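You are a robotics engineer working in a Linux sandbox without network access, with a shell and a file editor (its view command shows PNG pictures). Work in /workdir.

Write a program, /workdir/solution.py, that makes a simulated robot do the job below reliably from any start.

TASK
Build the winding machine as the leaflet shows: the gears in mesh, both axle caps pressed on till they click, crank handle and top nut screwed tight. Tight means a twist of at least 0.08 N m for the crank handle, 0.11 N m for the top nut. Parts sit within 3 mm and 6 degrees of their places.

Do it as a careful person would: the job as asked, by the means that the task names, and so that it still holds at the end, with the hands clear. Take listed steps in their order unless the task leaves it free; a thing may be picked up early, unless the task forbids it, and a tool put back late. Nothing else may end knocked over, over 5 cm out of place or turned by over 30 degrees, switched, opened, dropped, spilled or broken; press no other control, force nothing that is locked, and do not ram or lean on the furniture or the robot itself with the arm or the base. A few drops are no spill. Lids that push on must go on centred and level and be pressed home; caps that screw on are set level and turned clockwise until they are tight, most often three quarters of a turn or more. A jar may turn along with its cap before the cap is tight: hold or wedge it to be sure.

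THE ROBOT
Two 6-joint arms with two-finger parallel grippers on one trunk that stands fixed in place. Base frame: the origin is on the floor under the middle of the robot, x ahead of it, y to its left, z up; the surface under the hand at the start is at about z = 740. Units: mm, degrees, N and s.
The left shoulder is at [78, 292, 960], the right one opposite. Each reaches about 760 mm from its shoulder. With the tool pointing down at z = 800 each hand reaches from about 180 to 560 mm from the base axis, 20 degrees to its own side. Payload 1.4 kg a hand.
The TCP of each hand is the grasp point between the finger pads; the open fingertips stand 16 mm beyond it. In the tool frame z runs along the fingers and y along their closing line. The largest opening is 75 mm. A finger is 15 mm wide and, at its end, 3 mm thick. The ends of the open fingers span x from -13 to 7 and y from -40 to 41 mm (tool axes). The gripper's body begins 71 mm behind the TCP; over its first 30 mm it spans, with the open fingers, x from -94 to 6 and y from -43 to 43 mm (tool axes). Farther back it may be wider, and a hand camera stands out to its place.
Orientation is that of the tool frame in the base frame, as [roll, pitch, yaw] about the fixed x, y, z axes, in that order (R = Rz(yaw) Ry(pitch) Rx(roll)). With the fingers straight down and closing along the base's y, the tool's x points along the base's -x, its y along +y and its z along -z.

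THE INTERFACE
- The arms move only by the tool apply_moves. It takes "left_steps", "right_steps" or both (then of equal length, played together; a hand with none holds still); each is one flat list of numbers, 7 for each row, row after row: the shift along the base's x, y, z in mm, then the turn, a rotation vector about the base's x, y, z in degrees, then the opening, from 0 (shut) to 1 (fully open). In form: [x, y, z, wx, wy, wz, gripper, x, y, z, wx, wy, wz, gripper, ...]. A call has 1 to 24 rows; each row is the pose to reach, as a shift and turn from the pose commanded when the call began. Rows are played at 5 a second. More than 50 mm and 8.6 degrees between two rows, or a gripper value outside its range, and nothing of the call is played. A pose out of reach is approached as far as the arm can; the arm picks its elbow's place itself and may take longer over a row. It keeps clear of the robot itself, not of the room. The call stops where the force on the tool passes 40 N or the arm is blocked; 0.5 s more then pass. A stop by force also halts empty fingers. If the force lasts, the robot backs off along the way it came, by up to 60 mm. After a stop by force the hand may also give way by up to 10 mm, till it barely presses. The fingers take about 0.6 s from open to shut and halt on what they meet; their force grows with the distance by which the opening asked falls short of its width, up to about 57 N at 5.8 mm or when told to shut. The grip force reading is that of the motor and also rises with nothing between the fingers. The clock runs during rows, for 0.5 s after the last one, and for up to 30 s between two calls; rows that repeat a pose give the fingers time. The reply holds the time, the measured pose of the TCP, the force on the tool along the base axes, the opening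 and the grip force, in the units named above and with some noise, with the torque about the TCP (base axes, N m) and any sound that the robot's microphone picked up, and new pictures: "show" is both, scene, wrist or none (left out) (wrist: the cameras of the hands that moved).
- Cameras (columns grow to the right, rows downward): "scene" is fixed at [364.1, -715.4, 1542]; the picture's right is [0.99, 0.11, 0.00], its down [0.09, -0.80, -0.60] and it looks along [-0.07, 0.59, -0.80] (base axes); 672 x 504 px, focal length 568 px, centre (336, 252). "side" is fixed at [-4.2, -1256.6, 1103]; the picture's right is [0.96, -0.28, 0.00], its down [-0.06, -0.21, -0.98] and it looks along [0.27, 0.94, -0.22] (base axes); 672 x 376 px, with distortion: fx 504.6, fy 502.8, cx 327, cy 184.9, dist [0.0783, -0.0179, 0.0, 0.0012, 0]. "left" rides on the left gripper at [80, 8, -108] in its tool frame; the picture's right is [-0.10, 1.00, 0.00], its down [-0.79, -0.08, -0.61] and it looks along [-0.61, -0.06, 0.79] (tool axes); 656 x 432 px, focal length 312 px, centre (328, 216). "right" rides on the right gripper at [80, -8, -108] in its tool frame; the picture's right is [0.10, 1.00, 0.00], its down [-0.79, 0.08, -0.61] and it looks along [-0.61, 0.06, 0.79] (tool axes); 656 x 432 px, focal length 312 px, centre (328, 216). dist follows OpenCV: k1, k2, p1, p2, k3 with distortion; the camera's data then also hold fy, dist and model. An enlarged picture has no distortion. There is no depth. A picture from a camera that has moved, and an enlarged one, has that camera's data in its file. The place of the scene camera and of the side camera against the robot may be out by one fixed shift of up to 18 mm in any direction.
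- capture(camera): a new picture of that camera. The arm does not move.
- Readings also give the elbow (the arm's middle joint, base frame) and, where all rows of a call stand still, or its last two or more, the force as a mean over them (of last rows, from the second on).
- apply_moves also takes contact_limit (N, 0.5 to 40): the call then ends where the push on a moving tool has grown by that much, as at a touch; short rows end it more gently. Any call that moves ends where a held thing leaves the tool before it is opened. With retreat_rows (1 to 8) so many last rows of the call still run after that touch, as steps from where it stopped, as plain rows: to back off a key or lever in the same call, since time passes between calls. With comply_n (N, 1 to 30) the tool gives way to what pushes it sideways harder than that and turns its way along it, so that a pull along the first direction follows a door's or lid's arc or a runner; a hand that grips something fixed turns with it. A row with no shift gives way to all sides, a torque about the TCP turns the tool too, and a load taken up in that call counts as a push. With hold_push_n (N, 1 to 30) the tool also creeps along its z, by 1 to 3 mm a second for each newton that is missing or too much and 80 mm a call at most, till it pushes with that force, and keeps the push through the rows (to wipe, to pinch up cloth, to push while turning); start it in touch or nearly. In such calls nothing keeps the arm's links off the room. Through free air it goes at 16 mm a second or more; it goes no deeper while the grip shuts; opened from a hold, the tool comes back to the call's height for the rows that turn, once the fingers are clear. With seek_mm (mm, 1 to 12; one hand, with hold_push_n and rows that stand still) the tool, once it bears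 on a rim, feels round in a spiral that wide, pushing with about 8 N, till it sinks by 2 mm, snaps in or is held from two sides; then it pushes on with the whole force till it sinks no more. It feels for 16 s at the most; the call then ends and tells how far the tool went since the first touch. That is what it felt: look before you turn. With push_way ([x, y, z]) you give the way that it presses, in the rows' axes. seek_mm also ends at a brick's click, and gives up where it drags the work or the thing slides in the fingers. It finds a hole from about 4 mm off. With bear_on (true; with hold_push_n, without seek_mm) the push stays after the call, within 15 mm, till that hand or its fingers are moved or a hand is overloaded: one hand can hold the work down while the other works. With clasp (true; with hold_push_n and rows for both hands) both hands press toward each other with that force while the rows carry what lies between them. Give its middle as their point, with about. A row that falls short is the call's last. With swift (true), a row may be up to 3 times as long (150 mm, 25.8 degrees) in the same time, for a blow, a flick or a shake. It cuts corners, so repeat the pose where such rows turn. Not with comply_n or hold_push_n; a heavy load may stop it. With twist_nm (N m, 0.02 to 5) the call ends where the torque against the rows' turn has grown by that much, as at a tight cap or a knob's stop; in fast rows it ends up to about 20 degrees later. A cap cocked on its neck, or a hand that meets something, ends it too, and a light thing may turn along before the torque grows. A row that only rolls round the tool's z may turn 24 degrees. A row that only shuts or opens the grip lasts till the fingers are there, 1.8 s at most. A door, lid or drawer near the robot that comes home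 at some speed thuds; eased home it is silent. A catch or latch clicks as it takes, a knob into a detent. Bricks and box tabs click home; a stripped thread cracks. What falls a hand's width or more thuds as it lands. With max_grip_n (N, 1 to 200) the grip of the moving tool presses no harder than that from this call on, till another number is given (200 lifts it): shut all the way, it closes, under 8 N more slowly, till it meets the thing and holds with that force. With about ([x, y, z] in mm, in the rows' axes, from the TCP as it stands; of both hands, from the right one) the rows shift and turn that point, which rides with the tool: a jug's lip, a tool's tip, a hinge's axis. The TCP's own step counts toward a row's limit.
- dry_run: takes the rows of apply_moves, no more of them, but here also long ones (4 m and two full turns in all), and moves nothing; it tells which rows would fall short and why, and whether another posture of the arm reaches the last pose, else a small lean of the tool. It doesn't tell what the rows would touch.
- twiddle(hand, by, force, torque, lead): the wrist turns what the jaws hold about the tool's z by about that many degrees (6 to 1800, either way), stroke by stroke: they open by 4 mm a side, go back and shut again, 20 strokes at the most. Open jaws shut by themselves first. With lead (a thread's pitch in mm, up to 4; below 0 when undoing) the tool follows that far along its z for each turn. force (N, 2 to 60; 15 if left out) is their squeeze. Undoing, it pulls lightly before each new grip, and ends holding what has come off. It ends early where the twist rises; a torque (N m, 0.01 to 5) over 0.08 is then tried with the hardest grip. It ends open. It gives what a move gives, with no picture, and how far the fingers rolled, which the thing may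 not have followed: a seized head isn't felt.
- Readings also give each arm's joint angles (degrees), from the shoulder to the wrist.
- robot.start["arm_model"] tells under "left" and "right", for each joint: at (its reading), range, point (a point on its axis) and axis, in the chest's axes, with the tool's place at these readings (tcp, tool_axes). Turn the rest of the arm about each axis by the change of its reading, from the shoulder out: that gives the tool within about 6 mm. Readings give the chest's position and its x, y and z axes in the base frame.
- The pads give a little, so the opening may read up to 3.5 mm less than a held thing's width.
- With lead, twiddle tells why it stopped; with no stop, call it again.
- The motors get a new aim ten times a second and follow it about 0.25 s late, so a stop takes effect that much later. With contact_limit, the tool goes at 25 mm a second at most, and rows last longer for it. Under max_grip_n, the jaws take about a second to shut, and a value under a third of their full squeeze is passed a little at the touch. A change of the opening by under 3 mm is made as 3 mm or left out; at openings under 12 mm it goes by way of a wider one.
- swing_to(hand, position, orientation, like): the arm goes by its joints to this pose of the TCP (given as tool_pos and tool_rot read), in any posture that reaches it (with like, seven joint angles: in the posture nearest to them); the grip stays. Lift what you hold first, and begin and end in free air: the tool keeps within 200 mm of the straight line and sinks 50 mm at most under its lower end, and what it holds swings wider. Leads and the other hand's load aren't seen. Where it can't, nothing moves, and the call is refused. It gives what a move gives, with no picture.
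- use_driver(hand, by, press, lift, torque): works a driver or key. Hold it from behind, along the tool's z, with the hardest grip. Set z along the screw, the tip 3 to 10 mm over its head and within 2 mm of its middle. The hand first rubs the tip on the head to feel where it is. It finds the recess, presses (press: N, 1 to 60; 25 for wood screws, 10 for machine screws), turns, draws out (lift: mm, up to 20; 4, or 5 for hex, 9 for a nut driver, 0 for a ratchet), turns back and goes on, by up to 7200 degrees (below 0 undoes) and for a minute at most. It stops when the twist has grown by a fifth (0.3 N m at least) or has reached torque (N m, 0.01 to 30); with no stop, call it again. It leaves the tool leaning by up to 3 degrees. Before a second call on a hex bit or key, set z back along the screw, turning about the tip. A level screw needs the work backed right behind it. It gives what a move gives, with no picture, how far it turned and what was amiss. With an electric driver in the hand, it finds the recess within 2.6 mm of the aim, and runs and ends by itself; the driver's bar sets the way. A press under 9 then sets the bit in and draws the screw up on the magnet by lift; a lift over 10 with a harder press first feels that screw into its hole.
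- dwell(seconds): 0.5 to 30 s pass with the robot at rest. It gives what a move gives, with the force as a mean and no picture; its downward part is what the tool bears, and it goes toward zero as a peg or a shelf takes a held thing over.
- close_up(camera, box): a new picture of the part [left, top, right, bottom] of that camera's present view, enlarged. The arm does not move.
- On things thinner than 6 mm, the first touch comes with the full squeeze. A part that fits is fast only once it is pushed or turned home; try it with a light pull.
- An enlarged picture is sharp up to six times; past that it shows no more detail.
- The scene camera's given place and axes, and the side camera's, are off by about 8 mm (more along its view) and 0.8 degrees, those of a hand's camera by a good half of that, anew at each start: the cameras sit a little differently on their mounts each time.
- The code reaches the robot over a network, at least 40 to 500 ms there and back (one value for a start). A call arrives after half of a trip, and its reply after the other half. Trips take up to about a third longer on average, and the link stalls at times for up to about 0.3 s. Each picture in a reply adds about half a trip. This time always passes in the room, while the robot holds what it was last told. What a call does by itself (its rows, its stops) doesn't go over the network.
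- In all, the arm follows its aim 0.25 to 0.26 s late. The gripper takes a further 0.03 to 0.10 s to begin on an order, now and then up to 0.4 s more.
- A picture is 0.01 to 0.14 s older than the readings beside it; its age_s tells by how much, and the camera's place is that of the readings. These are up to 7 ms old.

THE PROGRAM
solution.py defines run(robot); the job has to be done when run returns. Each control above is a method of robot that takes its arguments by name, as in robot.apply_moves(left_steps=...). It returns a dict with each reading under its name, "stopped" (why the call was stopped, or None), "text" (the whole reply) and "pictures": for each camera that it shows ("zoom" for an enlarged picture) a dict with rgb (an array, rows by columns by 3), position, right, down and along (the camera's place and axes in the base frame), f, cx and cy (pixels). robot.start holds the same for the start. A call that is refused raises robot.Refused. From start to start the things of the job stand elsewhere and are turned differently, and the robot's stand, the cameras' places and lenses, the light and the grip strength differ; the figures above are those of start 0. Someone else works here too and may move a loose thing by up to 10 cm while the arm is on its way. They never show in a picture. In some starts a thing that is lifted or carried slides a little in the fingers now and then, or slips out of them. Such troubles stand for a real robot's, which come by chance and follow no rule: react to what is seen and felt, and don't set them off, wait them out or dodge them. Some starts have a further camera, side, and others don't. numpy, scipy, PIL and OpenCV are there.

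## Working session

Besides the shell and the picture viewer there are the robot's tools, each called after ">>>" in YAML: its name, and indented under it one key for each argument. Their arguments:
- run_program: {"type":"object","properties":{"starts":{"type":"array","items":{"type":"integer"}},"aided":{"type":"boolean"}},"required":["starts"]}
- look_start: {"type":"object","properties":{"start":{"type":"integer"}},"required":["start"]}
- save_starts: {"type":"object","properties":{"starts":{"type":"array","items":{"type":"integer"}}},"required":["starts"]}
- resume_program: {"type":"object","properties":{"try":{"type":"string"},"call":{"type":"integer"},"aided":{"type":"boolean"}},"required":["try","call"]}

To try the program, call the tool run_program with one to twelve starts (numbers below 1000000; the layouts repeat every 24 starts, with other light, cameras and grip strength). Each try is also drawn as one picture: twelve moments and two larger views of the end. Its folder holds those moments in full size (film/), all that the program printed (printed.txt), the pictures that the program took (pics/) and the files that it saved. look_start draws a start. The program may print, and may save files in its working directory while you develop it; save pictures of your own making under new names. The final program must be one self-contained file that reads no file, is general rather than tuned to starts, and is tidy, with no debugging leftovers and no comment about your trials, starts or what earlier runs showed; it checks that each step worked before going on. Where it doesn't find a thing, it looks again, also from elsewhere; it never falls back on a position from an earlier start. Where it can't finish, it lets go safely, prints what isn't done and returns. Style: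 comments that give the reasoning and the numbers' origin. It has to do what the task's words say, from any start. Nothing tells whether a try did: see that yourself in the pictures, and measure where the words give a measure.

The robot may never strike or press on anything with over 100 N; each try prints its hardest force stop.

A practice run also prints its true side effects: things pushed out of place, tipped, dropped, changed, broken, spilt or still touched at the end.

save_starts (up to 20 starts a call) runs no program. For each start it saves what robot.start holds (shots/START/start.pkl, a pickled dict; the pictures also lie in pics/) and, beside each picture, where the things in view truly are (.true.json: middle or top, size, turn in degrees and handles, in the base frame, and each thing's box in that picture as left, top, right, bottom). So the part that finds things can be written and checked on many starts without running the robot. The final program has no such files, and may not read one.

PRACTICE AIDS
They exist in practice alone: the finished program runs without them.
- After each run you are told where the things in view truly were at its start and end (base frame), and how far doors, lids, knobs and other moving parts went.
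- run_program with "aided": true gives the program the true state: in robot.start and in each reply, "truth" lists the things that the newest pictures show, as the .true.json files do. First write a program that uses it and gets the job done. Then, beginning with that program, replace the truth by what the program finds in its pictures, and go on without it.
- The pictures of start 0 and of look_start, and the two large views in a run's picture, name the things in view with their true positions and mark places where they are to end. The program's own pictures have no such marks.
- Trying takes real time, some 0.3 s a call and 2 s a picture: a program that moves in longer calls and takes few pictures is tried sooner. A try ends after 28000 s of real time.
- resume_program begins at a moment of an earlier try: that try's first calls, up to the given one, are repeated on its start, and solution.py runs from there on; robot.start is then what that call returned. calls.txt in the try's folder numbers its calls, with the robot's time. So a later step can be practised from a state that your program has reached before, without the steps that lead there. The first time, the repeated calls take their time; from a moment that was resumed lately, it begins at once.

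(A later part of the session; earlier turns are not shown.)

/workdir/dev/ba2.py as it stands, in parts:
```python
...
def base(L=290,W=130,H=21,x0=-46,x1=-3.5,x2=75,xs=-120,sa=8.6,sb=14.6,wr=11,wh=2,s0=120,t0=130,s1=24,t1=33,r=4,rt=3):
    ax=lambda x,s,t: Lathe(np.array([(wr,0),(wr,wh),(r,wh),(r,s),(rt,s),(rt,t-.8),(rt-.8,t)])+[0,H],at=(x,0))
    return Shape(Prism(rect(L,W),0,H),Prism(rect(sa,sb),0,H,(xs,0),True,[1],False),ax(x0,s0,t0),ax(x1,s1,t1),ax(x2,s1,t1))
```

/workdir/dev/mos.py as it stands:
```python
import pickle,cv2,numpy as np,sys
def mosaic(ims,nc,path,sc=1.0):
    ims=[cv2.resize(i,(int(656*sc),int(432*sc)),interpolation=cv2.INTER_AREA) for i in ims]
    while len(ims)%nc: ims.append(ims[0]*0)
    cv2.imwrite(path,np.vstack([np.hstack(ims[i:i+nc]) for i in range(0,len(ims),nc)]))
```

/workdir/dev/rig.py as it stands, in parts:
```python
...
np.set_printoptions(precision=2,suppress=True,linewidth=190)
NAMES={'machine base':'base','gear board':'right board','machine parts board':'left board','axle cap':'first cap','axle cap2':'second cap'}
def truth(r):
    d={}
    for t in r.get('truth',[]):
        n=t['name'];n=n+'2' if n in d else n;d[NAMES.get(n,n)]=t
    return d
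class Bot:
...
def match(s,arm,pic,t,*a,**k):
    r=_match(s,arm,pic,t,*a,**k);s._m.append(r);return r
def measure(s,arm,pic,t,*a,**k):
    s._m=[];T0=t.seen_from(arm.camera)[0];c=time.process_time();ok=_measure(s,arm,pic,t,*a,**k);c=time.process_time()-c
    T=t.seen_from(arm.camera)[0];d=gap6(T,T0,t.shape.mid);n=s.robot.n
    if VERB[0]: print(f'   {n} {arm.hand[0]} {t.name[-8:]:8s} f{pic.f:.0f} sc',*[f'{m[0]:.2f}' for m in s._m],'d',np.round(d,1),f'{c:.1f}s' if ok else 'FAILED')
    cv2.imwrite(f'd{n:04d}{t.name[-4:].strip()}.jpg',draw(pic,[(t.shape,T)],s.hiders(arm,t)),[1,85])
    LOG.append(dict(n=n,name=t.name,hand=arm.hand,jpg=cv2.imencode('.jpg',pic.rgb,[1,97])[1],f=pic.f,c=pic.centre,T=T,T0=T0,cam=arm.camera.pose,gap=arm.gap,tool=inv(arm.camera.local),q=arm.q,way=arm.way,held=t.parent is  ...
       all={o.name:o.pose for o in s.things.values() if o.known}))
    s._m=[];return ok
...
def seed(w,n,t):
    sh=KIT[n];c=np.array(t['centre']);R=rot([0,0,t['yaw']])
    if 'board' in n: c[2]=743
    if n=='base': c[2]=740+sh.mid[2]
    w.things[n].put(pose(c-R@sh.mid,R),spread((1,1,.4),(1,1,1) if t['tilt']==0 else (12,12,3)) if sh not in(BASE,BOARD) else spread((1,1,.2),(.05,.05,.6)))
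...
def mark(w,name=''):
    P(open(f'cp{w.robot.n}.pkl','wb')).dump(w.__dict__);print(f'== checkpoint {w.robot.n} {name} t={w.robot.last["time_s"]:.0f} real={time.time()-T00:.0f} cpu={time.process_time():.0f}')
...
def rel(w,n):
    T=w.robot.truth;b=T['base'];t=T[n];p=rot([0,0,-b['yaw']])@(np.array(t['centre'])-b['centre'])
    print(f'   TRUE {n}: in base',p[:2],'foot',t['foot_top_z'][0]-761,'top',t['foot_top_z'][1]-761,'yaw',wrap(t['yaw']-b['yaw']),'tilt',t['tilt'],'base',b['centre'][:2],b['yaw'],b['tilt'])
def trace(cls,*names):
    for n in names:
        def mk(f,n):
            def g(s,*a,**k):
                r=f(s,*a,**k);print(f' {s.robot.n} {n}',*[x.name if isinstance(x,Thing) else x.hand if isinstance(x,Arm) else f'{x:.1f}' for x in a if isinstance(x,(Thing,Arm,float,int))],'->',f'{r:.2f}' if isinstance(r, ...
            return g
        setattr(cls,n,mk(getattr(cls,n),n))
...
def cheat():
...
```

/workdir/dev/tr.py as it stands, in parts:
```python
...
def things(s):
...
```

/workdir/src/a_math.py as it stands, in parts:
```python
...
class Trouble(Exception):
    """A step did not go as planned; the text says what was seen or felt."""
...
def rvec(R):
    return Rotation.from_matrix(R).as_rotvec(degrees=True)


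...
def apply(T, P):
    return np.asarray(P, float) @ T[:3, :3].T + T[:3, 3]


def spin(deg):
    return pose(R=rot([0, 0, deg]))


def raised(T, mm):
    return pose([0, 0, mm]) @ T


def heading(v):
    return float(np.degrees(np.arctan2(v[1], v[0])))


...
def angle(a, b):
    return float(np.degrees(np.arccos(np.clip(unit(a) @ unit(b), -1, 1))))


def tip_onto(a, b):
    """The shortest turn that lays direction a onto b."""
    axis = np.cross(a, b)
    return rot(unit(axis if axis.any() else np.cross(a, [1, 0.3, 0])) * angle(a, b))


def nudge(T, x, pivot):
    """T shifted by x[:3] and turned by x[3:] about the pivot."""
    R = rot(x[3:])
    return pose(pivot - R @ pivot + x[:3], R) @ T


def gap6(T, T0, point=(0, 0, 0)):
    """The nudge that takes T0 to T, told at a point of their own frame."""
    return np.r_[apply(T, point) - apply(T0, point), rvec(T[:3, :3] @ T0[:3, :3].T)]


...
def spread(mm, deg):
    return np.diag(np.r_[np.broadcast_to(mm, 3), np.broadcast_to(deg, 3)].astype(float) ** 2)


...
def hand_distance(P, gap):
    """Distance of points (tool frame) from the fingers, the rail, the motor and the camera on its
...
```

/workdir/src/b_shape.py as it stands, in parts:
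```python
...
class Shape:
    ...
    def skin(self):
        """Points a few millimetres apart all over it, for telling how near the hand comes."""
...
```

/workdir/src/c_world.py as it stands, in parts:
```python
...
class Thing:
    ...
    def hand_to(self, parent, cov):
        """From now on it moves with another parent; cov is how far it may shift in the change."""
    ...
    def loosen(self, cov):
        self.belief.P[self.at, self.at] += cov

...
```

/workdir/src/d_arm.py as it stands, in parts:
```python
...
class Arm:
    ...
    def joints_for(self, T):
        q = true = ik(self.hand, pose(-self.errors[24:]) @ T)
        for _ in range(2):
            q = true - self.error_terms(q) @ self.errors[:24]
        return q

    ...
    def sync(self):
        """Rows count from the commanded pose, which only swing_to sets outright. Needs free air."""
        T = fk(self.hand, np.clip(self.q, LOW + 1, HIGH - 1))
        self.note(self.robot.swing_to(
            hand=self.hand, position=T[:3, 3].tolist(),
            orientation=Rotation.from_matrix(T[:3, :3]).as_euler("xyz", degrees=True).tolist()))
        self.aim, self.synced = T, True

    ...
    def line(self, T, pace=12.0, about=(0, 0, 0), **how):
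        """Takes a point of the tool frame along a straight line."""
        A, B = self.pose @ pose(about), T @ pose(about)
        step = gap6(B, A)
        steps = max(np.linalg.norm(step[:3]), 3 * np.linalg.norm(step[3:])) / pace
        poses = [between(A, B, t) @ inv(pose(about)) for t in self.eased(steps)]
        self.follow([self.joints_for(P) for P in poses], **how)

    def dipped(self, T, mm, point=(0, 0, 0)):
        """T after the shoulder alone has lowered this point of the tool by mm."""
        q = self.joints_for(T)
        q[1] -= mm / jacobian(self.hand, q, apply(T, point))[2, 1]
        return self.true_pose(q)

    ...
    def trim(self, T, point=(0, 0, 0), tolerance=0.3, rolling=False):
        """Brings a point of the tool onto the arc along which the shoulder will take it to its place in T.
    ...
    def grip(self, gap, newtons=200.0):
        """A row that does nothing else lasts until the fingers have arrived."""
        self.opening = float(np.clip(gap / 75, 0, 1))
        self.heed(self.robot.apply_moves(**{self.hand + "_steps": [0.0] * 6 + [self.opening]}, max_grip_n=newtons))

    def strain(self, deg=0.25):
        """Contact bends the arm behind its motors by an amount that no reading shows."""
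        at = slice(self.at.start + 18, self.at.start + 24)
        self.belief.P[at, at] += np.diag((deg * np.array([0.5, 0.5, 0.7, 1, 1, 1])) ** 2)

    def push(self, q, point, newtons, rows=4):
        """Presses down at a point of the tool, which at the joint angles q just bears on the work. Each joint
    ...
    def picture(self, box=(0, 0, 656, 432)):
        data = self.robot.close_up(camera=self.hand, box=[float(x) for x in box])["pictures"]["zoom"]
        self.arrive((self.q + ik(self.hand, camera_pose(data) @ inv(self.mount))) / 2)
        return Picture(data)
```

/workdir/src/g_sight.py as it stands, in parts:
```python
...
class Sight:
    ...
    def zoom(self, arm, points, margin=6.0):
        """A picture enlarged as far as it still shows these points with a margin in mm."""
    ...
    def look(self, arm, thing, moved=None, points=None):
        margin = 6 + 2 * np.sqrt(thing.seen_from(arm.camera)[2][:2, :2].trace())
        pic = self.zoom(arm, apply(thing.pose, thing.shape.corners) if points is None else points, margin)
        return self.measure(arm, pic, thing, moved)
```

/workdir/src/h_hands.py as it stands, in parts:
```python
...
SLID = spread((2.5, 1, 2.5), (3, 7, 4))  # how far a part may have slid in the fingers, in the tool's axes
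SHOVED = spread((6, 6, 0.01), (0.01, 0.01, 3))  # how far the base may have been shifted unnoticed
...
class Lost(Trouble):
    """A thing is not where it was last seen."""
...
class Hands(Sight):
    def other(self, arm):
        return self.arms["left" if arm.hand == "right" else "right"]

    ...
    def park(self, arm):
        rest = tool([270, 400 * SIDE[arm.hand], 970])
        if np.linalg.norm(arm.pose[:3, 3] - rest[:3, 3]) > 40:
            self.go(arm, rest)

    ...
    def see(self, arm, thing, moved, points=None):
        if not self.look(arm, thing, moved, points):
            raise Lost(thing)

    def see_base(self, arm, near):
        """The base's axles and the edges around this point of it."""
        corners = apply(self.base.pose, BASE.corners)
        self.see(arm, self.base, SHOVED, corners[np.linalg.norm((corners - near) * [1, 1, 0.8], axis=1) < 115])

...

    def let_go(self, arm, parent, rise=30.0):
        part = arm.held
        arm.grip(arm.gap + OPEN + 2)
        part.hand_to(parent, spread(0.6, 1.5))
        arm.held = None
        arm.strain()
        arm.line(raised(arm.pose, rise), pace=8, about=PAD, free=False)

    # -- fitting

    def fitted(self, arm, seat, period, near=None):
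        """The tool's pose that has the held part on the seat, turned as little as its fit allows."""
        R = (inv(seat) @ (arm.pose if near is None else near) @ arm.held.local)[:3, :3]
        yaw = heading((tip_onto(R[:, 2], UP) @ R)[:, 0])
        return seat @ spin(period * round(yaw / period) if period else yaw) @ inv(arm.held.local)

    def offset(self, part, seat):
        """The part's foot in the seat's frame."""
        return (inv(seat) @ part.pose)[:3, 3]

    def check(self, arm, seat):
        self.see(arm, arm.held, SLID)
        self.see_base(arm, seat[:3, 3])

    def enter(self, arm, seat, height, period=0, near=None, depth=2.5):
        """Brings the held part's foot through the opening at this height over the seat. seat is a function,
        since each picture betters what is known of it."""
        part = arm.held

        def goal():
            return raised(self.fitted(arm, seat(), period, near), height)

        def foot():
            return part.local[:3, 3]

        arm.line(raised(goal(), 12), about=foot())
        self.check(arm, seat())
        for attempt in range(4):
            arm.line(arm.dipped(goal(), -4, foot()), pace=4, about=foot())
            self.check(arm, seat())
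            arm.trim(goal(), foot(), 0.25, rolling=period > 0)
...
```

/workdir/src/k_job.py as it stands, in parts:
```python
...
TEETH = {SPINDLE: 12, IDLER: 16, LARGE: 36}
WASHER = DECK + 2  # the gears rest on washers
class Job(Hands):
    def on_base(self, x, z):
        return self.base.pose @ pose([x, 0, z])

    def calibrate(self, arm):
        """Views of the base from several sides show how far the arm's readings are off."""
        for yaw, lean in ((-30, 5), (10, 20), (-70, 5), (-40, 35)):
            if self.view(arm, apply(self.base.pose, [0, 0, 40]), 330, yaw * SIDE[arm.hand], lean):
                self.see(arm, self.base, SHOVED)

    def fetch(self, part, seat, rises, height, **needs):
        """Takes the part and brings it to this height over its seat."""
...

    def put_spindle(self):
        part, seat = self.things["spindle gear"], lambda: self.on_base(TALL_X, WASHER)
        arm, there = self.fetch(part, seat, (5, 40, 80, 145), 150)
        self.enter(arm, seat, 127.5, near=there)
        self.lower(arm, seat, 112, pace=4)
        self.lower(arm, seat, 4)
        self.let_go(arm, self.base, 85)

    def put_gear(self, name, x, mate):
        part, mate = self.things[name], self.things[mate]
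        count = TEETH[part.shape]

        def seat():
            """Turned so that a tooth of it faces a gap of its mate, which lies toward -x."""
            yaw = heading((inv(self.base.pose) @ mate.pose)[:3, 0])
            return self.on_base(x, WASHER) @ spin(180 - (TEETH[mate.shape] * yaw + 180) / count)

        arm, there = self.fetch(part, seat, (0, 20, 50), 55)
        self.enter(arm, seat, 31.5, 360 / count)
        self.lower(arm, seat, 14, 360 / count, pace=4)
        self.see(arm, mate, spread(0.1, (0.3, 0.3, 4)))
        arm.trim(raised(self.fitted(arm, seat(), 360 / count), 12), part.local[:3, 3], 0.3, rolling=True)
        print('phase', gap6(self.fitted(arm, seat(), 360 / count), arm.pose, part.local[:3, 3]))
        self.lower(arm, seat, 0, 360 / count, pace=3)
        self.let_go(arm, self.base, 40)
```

```bash
cd /workdir; cat $(ls -d runs/* | tail -1)/log.txt | cut -c1-150
```

```text
   25 r dle gear f783 sc 0.74 0.75 d [ 1.3 -1.5 -1.4 -0.4 -0.4 -0. ] 0.6s
   28 r dle gear f810 sc 0.74 0.74 d [-2.   0.9  0.7 -0.2 -0.3  0.1] 0.5s
   30 r dle gear f765 sc 0.74 0.74 d [-0.1  0.1  0.1 -0.1 -0.   0. ] 0.4s
 34 dip 2.4 -> 
 35 clasp right spindle gear 17.7 -> 
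   38 r dle gear f757 sc 0.70 0.70 d [ 0.2 -0.2 -0.1 -0.1  0.6  0.2] 0.3s
 38 take right spindle gear 17.7 -> 1.00
   42 r dle gear f780 sc 0.71 0.71 d [ 0.  -0.   0.1 -0.  -0.1 -0. ] 0.3s
   43 r base     f714 sc 0.87 0.88 d [ 0.9 -0.   0.3  0.   0.   0.1] 0.5s
   45 r dle gear f781 sc 0.70 0.70 d [ 0. -0.  0. -0. -0. -0.] 0.4s
   46 r base     f700 sc 0.87 0.87 d [-0.5 -1.  -0.1  0.1 -0.  -0.1] 0.8s
 51 offset spindle gear -> [ -0.24  -0.   128.05]
 54 dip 3.1 -> 
   55 r dle gear f776 sc 0.69 0.70 d [ 0. -0.  0. -0. -0. -0.] 0.3s
   56 r base     f691 sc 0.88 0.88 d [ 0.   0.4  0.4 -0.1  0.  -0.1] 0.5s
 56 offset spindle gear -> [  0.44   0.65 124.5 ]
 56 enter right 127.5 -> 
   58 r dle gear f776 sc 0.70 0.70 d [ 0.  -0.   0.   0.  -0.1  0. ] 0.3s
   59 r base     f670 sc 0.87 0.87 d [-0.6 -0.7 -0.   0.1 -0.1  0. ] 0.6s
 59 offset spindle gear -> [  0.84   0.88 116.83]
 59 lower right 112.0 -> 116.83
   62 r dle gear f776 sc 0.72 0.72 d [-0.   0.1  0.  -0.1  0.  -0. ] 0.3s
   63 r base     f376 sc 0.78 0.78 d [ 0.1  0.1 -0.4  0.  -0.1 -0.1] 0.7s
 63 offset spindle gear -> [0.08 0.09 5.19]
 63 lower right 4.0 -> 5.19
 65 let_go right base 85.0 -> 
   66 r dle gear f1090 sc 0.73 d [ 0.5 -5.3  2.9 -0.1 -0.1 -0.1] 0.3s
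   TRUE spindle gear: in base [-45.54  -0.18] foot 3.0 top 71.0 yaw -160.0 tilt 0 base [377.0, -55.0] -161.0 0
[-46.08  -0.22  22.99   1.  ]
== checkpoint 66  t=105 real=120 cpu=9
   70 r ler gear f1015 sc 0.75 0.75 d [-1.   0.5  0.2 -0.1 -0.6 -0. ] 0.6s
   73 r ler gear f1128 sc 0.76 0.76 d [ 0.7 -0.1  0.  -0.   0.1 -0. ] 0.7s
   75 r ler gear f1152 sc 0.75 0.75 d [ 0.7  0.4  0.3 -0.1  0.   0.1] 0.7s
 76 dip 2.8 -> 
 77 clasp right idler gear 24.0 -> 
   80 r ler gear f1153 sc 0.65 0.65 d [ 0.   0.  -0.2  0.  -0.  -0.2] 0.7s
 80 take right idler gear 24.0 -> 1.00
   83 r ler gear f1216 sc 0.65 0.65 d [ 0. -0. -0.  0.  0. -0.] 0.4s
   84 r base     f369 sc 0.79 0.79 d [-0.6  0.1 -0.5  0.  -0.1 -0. ] 0.6s
   86 r ler gear f1219 sc 0.64 0.64 d [ 0.  0. -0.  0.  0.  0.] 0.4s
   87 r base     f353 sc 0.83 0.83 d [-0.   0.  -0.2 -0.   0.  -0. ] 0.7s
 95 offset idler gear -> [ 0.85 -1.28 34.91]
 96 dip 5.9 -> 
   97 r ler gear f1203 sc 0.64 0.64 d [-0.  -0.  -0.   0.1 -0.   0. ] 0.4s
   98 r base     f350 sc 0.84 0.84 d [ 0.3  0.2 -0.1 -0.  -0.   0. ] 0.6s
 98 offset idler gear -> [-0.77  0.82 29.14]
 98 enter right 31.5 22.5 -> 
   100 r ler gear f1202 sc 0.66 0.67 d [ 0.  -0.  -0.4  6.8  0.3  0.2] 0.4s
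   101 r base     f326 sc 0.86 0.86 d [ 0.3 -0.7 -0.1  0.1 -0.  -0. ] 0.6s
 101 offset idler gear -> [-0.16 -0.72 20.77]
 101 lower right 14.0 22.5 -> 20.77
   102 r dle gear f832 sc 0.57 0.66 d [-0.4 -0.   0.6 -0.5  1.9 -0.7] 0.2s
phase [ -0.58   0.36 -21.01   1.92  -5.83   0.11]
   112 r ler gear f1295 sc 0.69 0.69 d [ 0.1  0.1 -0.6  5.4  0.4  0.3] 0.4s
   113 r base     f312 sc 0.82 0.82 d [-0.4 -0.7  0.1  0.1 -0.1  0.1] 0.9s
 113 offset idler gear -> [-0.14 -0.53 10.97]
 113 lower right 0.0 22.5 -> 10.97
 115 let_go right base 40.0 -> 
   116 r ler gear f1011 sc 0.16 d [0. 0. 0. 0. 0. 0.] FAILED
   TRUE idler gear: in base [-3.16  0.03] foot 3.0 top 25.0 yaw 84.0 tilt 0 base [377.0, -55.0] -161.0 0
[-2.05  0.71 28.67  1.  ]
== checkpoint 116  t=176 real=213 cpu=18
   121 r rge gear f556 sc 0.81 0.81 d [-0.6  0.1  0.5 -0.1 -0.1 -0.4] 0.7s
   124 r rge gear f553 sc 0.81 0.81 d [-0.2  0.6  0.5 -0.2  0.   0.1] 0.7s
   126 r rge gear f510 sc 0.80 0.80 d [ 0.5 -0.5 -0.2  0.1  0.1  0. ] 1.1s
 130 dip 3.4 -> 
 131 clasp right large gear 28.0 -> 
   134 r rge gear f521 sc 0.79 0.79 d [-0.   0.8  0.3 -0.1  0.3  0. ] 0.6s
 134 take right large gear 28.0 -> 1.00
   138 r rge gear f538 sc 0.79 0.79 d [ 0.   0.   0.1  0.  -0.  -0. ] 1.0s
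   139 r base     f480 sc 0.93 0.93 d [ 0.5  0.4 -0.4 -0.   0.1 -0. ] 0.7s
   141 r rge gear f539 sc 0.79 0.79 d [ 0.  0.  0.  0. -0. -0.] 1.0s
   142 r base     f473 sc 0.93 0.93 d [ 0.5  0.2 -0.1 -0.   0.1 -0. ] 0.7s
 150 offset large gear -> [ 1.8   1.47 34.72]
 151 dip 5.7 -> 
   152 r rge gear f536 sc 0.77 0.78 d [ 0.   0.   0.  -0.  -0.1 -0. ] 0.7s
   153 r base     f443 sc 0.91 0.92 d [-1.1  0.3 -0.3 -0.1 -0.2 -0. ] 0.6s
 153 offset large gear -> [-0.15 -1.34 28.35]
 153 enter right 31.5 10.0 -> 
   155 r rge gear f536 sc 0.78 0.78 d [0. 0. 0. 0. 0. 0.] 0.8s
   156 r base     f413 sc 0.88 0.89 d [ 0.9  0.7 -0.2 -0.1  0.1 -0.2] 0.7s
 156 offset large gear -> [ 0.28  0.28 12.75]
 156 lower right 14.0 10.0 -> 12.75
   157 r ler gear f1426 sc 0.18 0.33 d [0. 0. 0. 0. 0. 0.] FAILED
Traceback (most recent call last):
  File "/workdir/dev/rig.py", line 86, in run
    try: f(robot)
         ~^^^^^^^
  File "solution.py", line 10, in run
    w.put_gear('large gear',LARGE_X,'idler gear');t=w.things['large gear'];w.look(a,t);rel(w,t.name);print(inv(w.base.pose)@t.pose[:,3]);mark(w)
    ~~~~~~~~~~^^^^^^^^^^^^^^^^^^^^^^^^^^^^^^^^^^^
  File "/workdir/src/k_job.py", line 51, in put_gear
    self.see(arm, mate, spread(0.1, (0.3, 0.3, 4)))
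    ~~~~~~~~^^^^^^^^^^^^^^^^^^^^^^^^^^^^^^^^^^^^^^^
  File "/workdir/dev/rig.py", line 76, in see
    try: _see(s,arm,t,*a,**k)
         ~~~~^^^^^^^^^^^^^^^^
  File "/workdir/src/h_hands.py", line 49, in see
    raise Lost(thing)
h_hands.Lost: the idler gear is not where it was
```

```bash
cd /workdir; cat > m.py <<'E'
import sys,glob,cv2;sys.path.insert(0,'/workdir/dev')
from mos import mosaic
d=glob.glob(f'/workdir/runs/{int(sys.argv[1]):03d}_*')[0]
fs=[f for n in sys.argv[2:] for f in sorted(glob.glob(f'{d}/d{int(n):04d}*.jpg'))[-1:]]
mosaic([cv2.imread(f) for f in fs],min(3,len(fs)) if len(fs)!=4 else 2,'/workdir/v/m.jpg',.8 if len(fs)>4 else 1)
E
python3 m.py 18 97 98 100 101 112 113
```

```text
(no output)
```

View /workdir/v/m.jpg

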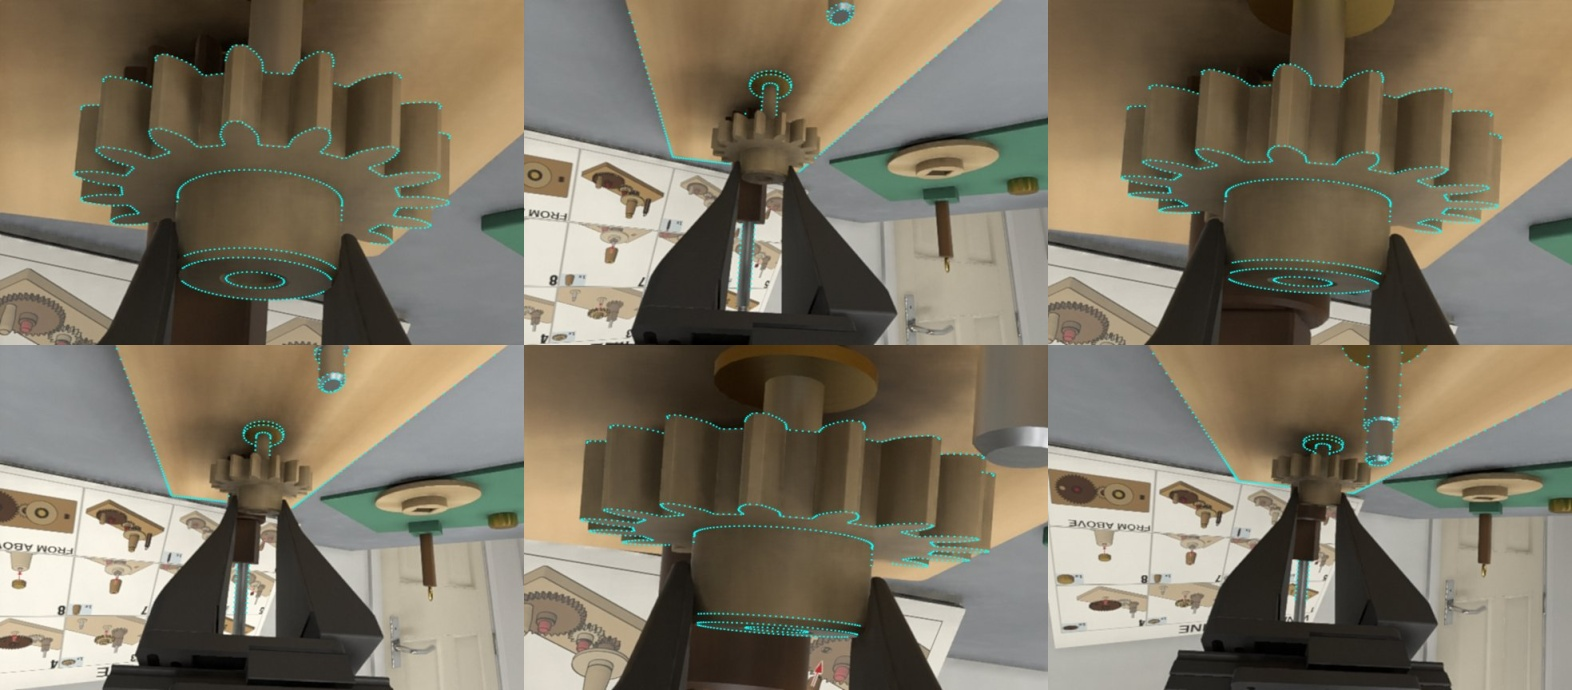

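```bash
cd /workdir; python3 - <<'E'
import sys;sys.path.insert(0,'/workdir/dev')
from rig import *
L=pickle.load(open('runs/018_start11/log.pkl','rb'))
for l in L:
    if l['n'] in(84,87,98,101,113,63,156):
        T=l['cam']@l['tool'];B=l['all']['base'];P=apply(inv(T)@B,[TALL_X,0,150.5]);S=apply(inv(T)@l['all']['spindle gear'],SPINDLE.skin())
        print(l['n'],'lean',angle(T[:3,2],-UP),'tcp',T[:3,3],'axle top in tool',P,hand_distance(P,l['gap']),'spindle',hand_distance(S,l['gap']).min(),l['q'])
E
```

```text
63 lean 19.827263976817477 tcp [418.42 -41.8  840.54] axle top in tool [-19.67  -0.04 -46.03] 8.713346966921687 spindle -0.21990934527025097 [36.93 31.83 95.09 29.93 89.67 -1.02]
84 lean 39.79453566456024 tcp [375.36 -57.46 834.16] axle top in tool [-73.11  -3.77 -12.44] 27.691569323405066 spindle 19.979667729640507 [ 41.78  13.38 131.39  -6.92 100.4   13.49]
87 lean 40.178519048412745 tcp [375.71 -56.79 825.96] axle top in tool [-78.01  -3.64 -18.66] 26.324114842100382 spindle 19.087110815907607 [ 41.81  14.69 132.4   -9.64 100.46  13.84]
98 lean 39.70766924386 tcp [375.48 -57.26 821.05] axle top in tool [-81.27  -3.56 -22.84] 25.18622310198671 spindle 19.185089081359852 [ 41.84  15.59 132.41 -10.04 100.45  13.76]
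101 lean 40.84014428588279 tcp [377.37 -55.45 812.48] axle top in tool [-85.46  -3.95 -29.34] 22.30639154592765 spindle 16.256726315556627 [ 41.89  17.35 133.67 -14.2  100.45  13.74]
113 lean 48.5448661327533 tcp [375.31 -56.28 801.71] axle top in tool [-98.31  -3.76 -22.84] 35.82836727011668 spindle 16.81369183582011 [ 43.54  19.01 141.89 -31.18 104.38  14.07]
156 lean 0.323179690773875 tcp [305.09 -80.13 801.45] axle top in tool [-116.04  -35.61  -89.72] 21.560605655230628 spindle 31.64376484821265 [ 42.75  30.87 106.91  39.43  90.19   7.07]
```

```bash
cd /workdir; python3 - <<'E'
s=open('src/h_hands.py').read()
a=s.index('    def let_go(')
s=s[:a]+'''    def let_go(self, arm, parent, rise=30.0):
        part = arm.held
        arm.grip(arm.gap + OPEN + 2)
        part.hand_to(parent, spread(0.6, 1.5))
        arm.held = None
        arm.strain()
        arm.line(raised(arm.pose, rise), pace=8, about=PAD, free=False)

    # -- fitting

    def fitted(self, arm, seat, period=0, near=None, guided=False):
        """The tool's pose that has the held part on the seat, turned as little as its fit allows. A part
        pivots easily between the pads, so once an axle guides it the hand need not lean after it."""
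        local, now = arm.held.local, inv(seat) @ (arm.pose if near is None else near)
        if guided:
            upright = tip_onto(local[:3, 2] * [1, 0, 1], now[2, :3] * [1, 0, 1])
            local = nudge(local, np.r_[0, 0, 0, rvec(upright)], PAD)
        R = (now @ local)[:3, :3]
        yaw = heading((tip_onto(R[:, 2], UP) @ R)[:, 0])
        return seat @ spin(period * round(yaw / period) if period else yaw) @ inv(local)

    def offset(self, part, seat):
        """The part's foot in the seat's frame."""
        return (inv(seat) @ part.pose)[:3, 3]

    def check(self, arm, seat, touched=True):
        """Looks at the held part and at the base; contact may have bent the arm and rocked the base."""
        if touched:
            arm.strain(0.2)
            arm.held.loosen(spread(0.2, (0.5, 1.5, 0.7)))
            self.base.loosen(spread((0.25, 0.25, 0.01), (0.01, 0.01, 0.15)))
        self.see(arm, arm.held, SLID)
        self.see_base(arm, apply(seat, [0, 0, self.offset(arm.held, seat)[2]]))

    def enter(self, arm, seat, height, depth, period=0, near=None):
        """Takes the held part's foot straight down through a roomy opening at this height over the seat.
        seat is a function, since each picture betters what is known of it."""
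        part = arm.held
        for attempt in range(3):
            for rise in (12, 4):
                arm.line(raised(self.fitted(arm, seat(), period, near), height + rise), rise, part.local[:3, 3])
                self.check(arm, seat(), attempt > 0 and rise > 4)
            level = raised(self.fitted(arm, seat(), period, near), self.offset(part, seat())[2])
            arm.trim(level, part.local[:3, 3], 0.4, rolling=period > 0)
            if self.lower(arm, seat, height - depth, period, 2.5, False) < height - 1.5:
                return
        raise Trouble(f"the {part.name} does not go on")

    def ease(self, arm, seat, height, period=0, hover=2.5, guided=True):
        """The same for a tight opening, from just over it: aims with the wrist and dips by the shoulder."""
        part = arm.held
        for attempt in range(4):
            over = self.offset(part, seat())[2] - height
            if over < -1.6:
                return
            if attempt or not 0.7 < over < hover + 2:
                goal = raised(self.fitted(arm, seat(), period, guided=guided), height)
                arm.line(arm.dipped(goal, -hover, part.local[:3, 3]), 2.5, part.local[:3, 3], free=not attempt)
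                self.check(arm, seat(), guided or attempt > 0)
            goal = raised(self.fitted(arm, seat(), period, guided=guided), height)
            arm.trim(goal, part.local[:3, 3], 0.22, rolling=period > 0)
            arm.dip(self.offset(part, seat())[2] - height + 3, part.local[:3, 3])
            self.check(arm, seat())
        if self.offset(part, seat())[2] > height - 1.6:
            raise Trouble(f"the {part.name} does not go on")

    def lower(self, arm, seat, height, period=0, pace=6.0, guided=True):
        """Slides the held part down and tells how high over the seat it then is."""
        arm.line(raised(self.fitted(arm, seat(), period, guided=guided), height), pace, PAD, free=False)
        self.check(arm, seat())
        return self.offset(arm.held, seat())[2]

    def leave(self, arm, seat, rise):
        """Lets the part slide the rest of its way, and tells how high over its seat it stays."""
        part = arm.held
        where = inv(seat()) @ part.pose
        self.let_go(arm, self.base, rise)
        return self.height(arm, part, seat, heading(where[:3, 0]), where[2, 3])

    def height(self, arm, part, seat, yaw, up_to):
        """Finds a part that rests on its axle somewhere between its seat and this height."""
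        self.see_base(arm, seat()[:3, 3])
        pic = self.zoom(arm, np.vstack([apply(raised(seat(), z), part.shape.corners) for z in (0, up_to)]))
        tries = []
        for z in np.arange(0, max(up_to, 0) + 3, 4):
            part.put(inv(self.base.pose) @ raised(seat(), z) @ spin(yaw), spread((0.3, 0.3, 1.5), (1, 1, 4)), self.base)
            tries.append((self.match(arm, pic, part)[0], part.local))
        part.local = max(tries, key=lambda t: t[0])[1]
        if not self.measure(arm, pic, part):
            raise Lost(part)
        return self.offset(part, seat())[2]
'''
s=s.replace('''        self.see(arm, self.base, SHOVED, corners[np.linalg.norm((corners - near) * [1, 1, 0.8], axis=1) < 115])''',
'''        close = (np.linalg.norm((corners - near)[:, :2], axis=1) < 80) & (corners[:, 2] < near[2] + 30)
        self.see(arm, self.base, SHOVED, corners[close & (corners[:, 2] > TABLE + 10)])''')
open('src/h_hands.py','w').write(s)
s=open('src/k_job.py').read()
a=s.index('    def put_spindle(')
s=s[:a]+'''    def put_spindle(self):
        part, seat = self.things["spindle gear"], lambda: self.on_base(TALL_X, WASHER)
        arm, there = self.fetch(part, seat, (5, 40, 80, 145), 150)
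        self.enter(arm, seat, 127.5, 6.5, near=there)
        self.ease(arm, seat, 118)
        self.lower(arm, seat, 4)
        return self.leave(arm, seat, 85)

    def put_gear(self, name, x, mate):
        part, mate = self.things[name], self.things[mate]
        count = TEETH[part.shape]

        def seat():
            """Turned so that a tooth of it faces a gap of its mate, which lies toward -x."""
            yaw = heading((inv(self.base.pose) @ mate.pose)[:3, 0])
            return self.on_base(x, WASHER) @ spin(180 - (TEETH[mate.shape] * yaw + 180) / count)

        arm, there = self.fetch(part, seat, (0, 20, 50), 55)
        self.enter(arm, seat, 31.5, 6.5, 360 / count)
        self.ease(arm, seat, 22)
        self.lower(arm, seat, 13, 360 / count, pace=3)
        self.look(arm, mate, spread(0.1, (0.3, 0.3, 4)))
        arm.trim(raised(self.fitted(arm, seat(), 360 / count, guided=True), 12), part.local[:3, 3], 0.3, rolling=True)
        print('phase', gap6(self.fitted(arm, seat(), 360 / count), arm.pose, part.local[:3, 3]))
        self.lower(arm, seat, 0, 360 / count, pace=3)
        return self.leave(arm, seat, 40)

    def put_cap(self, name, x):
        part, seat = self.things[name], lambda: self.on_base(x, DECK + 24)
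        arm, there = self.fetch(part, seat, (0, 15, 35), 35)
        arm.line(raised(self.fitted(arm, seat()), 20), about=PAD)
        self.check(arm, seat(), False)
        goal = raised(self.fitted(arm, seat()), 9.5)
        arm.line(arm.dipped(goal, -3, part.local[:3, 3]), 3, part.local[:3, 3])
        self.check(arm, seat(), False)
        goal = raised(self.fitted(arm, seat()), 9.5)
        arm.trim(goal, part.local[:3, 3], 0.22)
        arm.dip(self.offset(part, seat())[2] - 9.5 + 3, part.local[:3, 3])
        self.check(arm, seat())
        self.lower(arm, seat, 2, pace=2)
        return arm, part, seat
'''
open('src/k_job.py','w').write(s)
E
cat > solution.py <<'E'
import sys;sys.path.insert(0,'/workdir/dev')
from rig import *
trace(Job,'take','enter','ease','lower','leave','clasp','offset');trace(Arm,'dip')
cheat()
@guarded
def run(robot):
    w=Job(Bot(robot))
    for n,t in truth(robot.start).items():
        if n in KIT: seed(w,n,t)
    for h in ('left','right'):
        a=w.arms[h];a.sync();w.measure(a,a.picture(),a.fingers)
    for h in ('left','right'):
        a=w.arms[h];w.park(w.other(a));w.calibrate(a)
    mark(w)
    w.put_spindle();rel(w,'spindle gear');mark(w)
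    w.put_gear('idler gear',IDLER_X,'spindle gear');rel(w,'idler gear');mark(w)
    w.put_gear('large gear',LARGE_X,'idler gear');rel(w,'large gear');mark(w)
    arm,part,seat=w.put_cap('second cap',LARGE_X);mark(w)
    q=arm.joints_for(raised(w.fitted(arm,seat(),guided=True),w.offset(part,seat())[2]))
    for n in (6,12,18,24,30,36):
        arm.push(q,PAD,n);print('push',n,arm.reply[arm.hand+'_force'],arm.q-q);w.check(arm,seat())
        if w.offset(part,seat())[2]<.7: break
    arm.push(q,PAD,0);w.leave(arm,seat,30);mark(w)
E
sed -i 's/if n==.base.: c\[2\]=740+sh.mid\[2\]/if n=="base": c[2]=740.6+sh.mid[2]/' dev/rig.py
```

```text
(no output)
```

>>> run_program:
  starts: [11,3,5]
  aided: true

```text
start 11: the program ran to its end; ended at 292 s after 210 calls; force stops 0; side effects: none; picture: runs/019_start11/film.png
truly, at the start (base frame, mm): machine base middle [377.0, -55.0, 816.0], turned -161.0 degrees; large gear middle [488.0, -333.0, 757.0], turned -89.0 degrees; idler gear middle [363.0, -347.0, 757.0], turned -139.0 degrees; spindle gear middle [339.0, -462.0, 780.0], turned -27.0 degrees; yarn plate middle [406.0, 157.0, 754.0], turned 130.0 degrees; winding core middle [297.0, 255.0, 776.0], turned 97.0 degrees; yarn guide middle [467.0, 279.0, 801.0], turned -19.0 degrees; axle cap middle [259.0, -359.0, 747.0], turned 17.0 degrees; axle cap middle [552.0, -422.0, 753.0], turned -130.0 degrees; crank handle middle [284.0, -322.0, 755.0], turned -95.0 degrees; top nut middle [386.0, 289.0, 754.0], turned 152.0 degrees; machine parts board middle [391.0, 242.0, 751.0], turned -109.0 degrees; gear board middle [424.0, -370.0, 749.0], turned -89.0 degrees; machine leaflet middle [699.0, -49.0, 873.0], turned -90.0 degrees
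truly, at the end (base frame, mm): machine base middle [377.0, -55.0, 816.0], turned -161.0 degrees; large gear middle [306.0, -80.0, 775.0], turned -34.0 degrees; idler gear middle [380.0, -53.0, 775.0], turned -74.0 degrees; spindle gear middle [420.0, -40.0, 798.0], turned 39.0 degrees; yarn plate middle [406.0, 157.0, 754.0], turned 130.0 degrees; winding core middle [297.0, 255.0, 776.0], turned 97.0 degrees; yarn guide middle [467.0, 279.0, 801.0], turned -19.0 degrees; axle cap middle [259.0, -359.0, 747.0], turned 17.0 degrees; axle cap middle [552.0, -422.0, 753.0], turned -130.0 degrees; crank handle middle [284.0, -322.0, 755.0], turned -95.0 degrees; top nut middle [386.0, 289.0, 754.0], turned 152.0 degrees; machine parts board middle [391.0, 242.0, 751.0], turned -109.0 degrees; gear board middle [424.0, -370.0, 749.0], turned -89.0 degrees; machine leaflet middle [699.0, -49.0, 873.0], turned -90.0 degrees
EXC Trouble('no grasp suits the second cap') ['run:86', 'run:18', 'put_cap:60', 'fetch:24']

start 3: the program ran to its end; ended at 296 s after 176 calls; force stops 0; side effects: none; picture: runs/019_start3/film.png
truly, at the start (base frame, mm): machine base middle [396.0, -107.0, 816.0], turned -13.0 degrees; large gear middle [535.0, -384.0, 757.0], turned -24.0 degrees; idler gear middle [380.0, -279.0, 757.0], turned -85.0 degrees; spindle gear middle [282.0, -414.0, 778.0], turned 37.0 degrees; yarn plate middle [475.0, 156.0, 754.0], turned 141.0 degrees; winding core middle [564.0, 333.0, 774.0], turned 148.0 degrees; yarn guide middle [478.0, 292.0, 801.0], turned -2.0 degrees; axle cap middle [570.0, -500.0, 747.0], turned 172.0 degrees; axle cap middle [356.0, -395.0, 753.0], turned 28.0 degrees; crank handle middle [525.0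, -536.0, 749.0], turned 115.0 degrees; top nut middle [565.0, 254.0, 752.0], turned 53.0 degrees; machine parts board middle [416.0, 234.0, 751.0], turned -92.0 degrees; gear board middle [433.0, -370.0, 749.0], turned -91.0 degrees; machine leaflet middle [690.0, -76.0, 873.0], turned -91.0 degrees
truly, at the end (base frame, mm): machine base middle [396.0, -107.0, 816.0], turned -13.0 degrees; large gear middle [469.0, -124.0, 775.0], turned 10.0 degrees; idler gear middle [392.0, -106.0, 775.0], turned -77.0 degrees; spindle gear middle [351.0, -96.0, 798.0], turned -123.0 degrees; yarn plate middle [475.0, 156.0, 754.0], turned 141.0 degrees; winding core middle [564.0, 333.0, 774.0], turned 148.0 degrees; yarn guide middle [478.0, 292.0, 801.0], turned -2.0 degrees; axle cap middle [570.0, -500.0, 747.0], turned 172.0 degrees; axle cap middle [356.0, -395.0, 753.0], turned 28.0 degrees; crank handle middle [525.0, -536.0, 749.0], turned 115.0 degrees; top nut middle [565.0, 254.0, 752.0], turned 53.0 degrees; machine leaflet middle [690.0, -76.0, 873.0], turned -91.0 degrees; gear board middle [433.0, -370.0, 749.0], turned -91.0 degrees; machine parts board middle [416.0, 234.0, 751.0], turned -92.0 degrees
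EXC Trouble('no grasp suits the second cap') ['run:86', 'run:18', 'put_cap:60', 'fetch:24']

start 5: the program ran to its end; ended at 229 s after 105 calls; force stops 0; side effects: none; picture: runs/019_start5/film.png
truly, at the start (base frame, mm): machine base middle [357.0, 108.0, 816.0], turned -7.0 degrees; large gear middle [444.0, -193.0, 757.0], turned 100.0 degrees; idler gear middle [221.0, -275.0, 755.0], turned 142.0 degrees; spindle gear middle [244.0, -121.0, 780.0], turned 23.0 degrees; yarn plate middle [224.0, 412.0, 752.0], turned -17.0 degrees; winding core middle [417.0, 358.0, 776.0], turned 25.0 degrees; yarn guide middle [441.0, 458.0, 801.0], turned 1.0 degrees; axle cap middle [292.0, -282.0, 753.0], turned -166.0 degrees; axle cap middle [405.0, -284.0, 753.0], turned -74.0 degrees; crank handle middle [258.0, -192.0, 755.0], turned 138.0 degrees; top nut middle [299.0, 291.0, 754.0], turned 114.0 degrees; machine parts board middle [382.0, 397.0, 751.0], turned -89.0 degrees; gear board middle [376.0, -207.0, 749.0], turned -94.0 degrees; machine leaflet middle [636.0, 70.0, 873.0], turned -90.0 degrees
truly, at the end (base frame, mm): machine base middle [357.0, 108.0, 816.0], turned -7.0 degrees; large gear middle [444.0, -193.0, 757.0], turned 100.0 degrees; idler gear middle [221.0, -275.0, 755.0], turned 142.0 degrees; spindle gear middle [311.0, 114.0, 798.0], turned 53.0 degrees; yarn plate middle [224.0, 412.0, 752.0], turned -17.0 degrees; winding core middle [417.0, 358.0, 776.0], turned 25.0 degrees; yarn guide middle [441.0, 458.0, 801.0], turned 1.0 degrees; axle cap middle [292.0, -282.0, 753.0], turned -166.0 degrees; axle cap middle [405.0, -284.0, 753.0], turned -74.0 degrees; crank handle middle [260.0, -192.0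, 755.0], turned 139.0 degrees; top nut middle [299.0, 291.0, 754.0], turned 114.0 degrees; gear board middle [376.0, -207.0, 749.0], turned -94.0 degrees; machine parts board middle [382.0, 397.0, 751.0], turned -89.0 degrees
EXC Trouble('the fingers closed to 38 mm on the idler gear') ['fetch:26', 'g:68', 'take:96', 'g:68', 'clasp:107']
```

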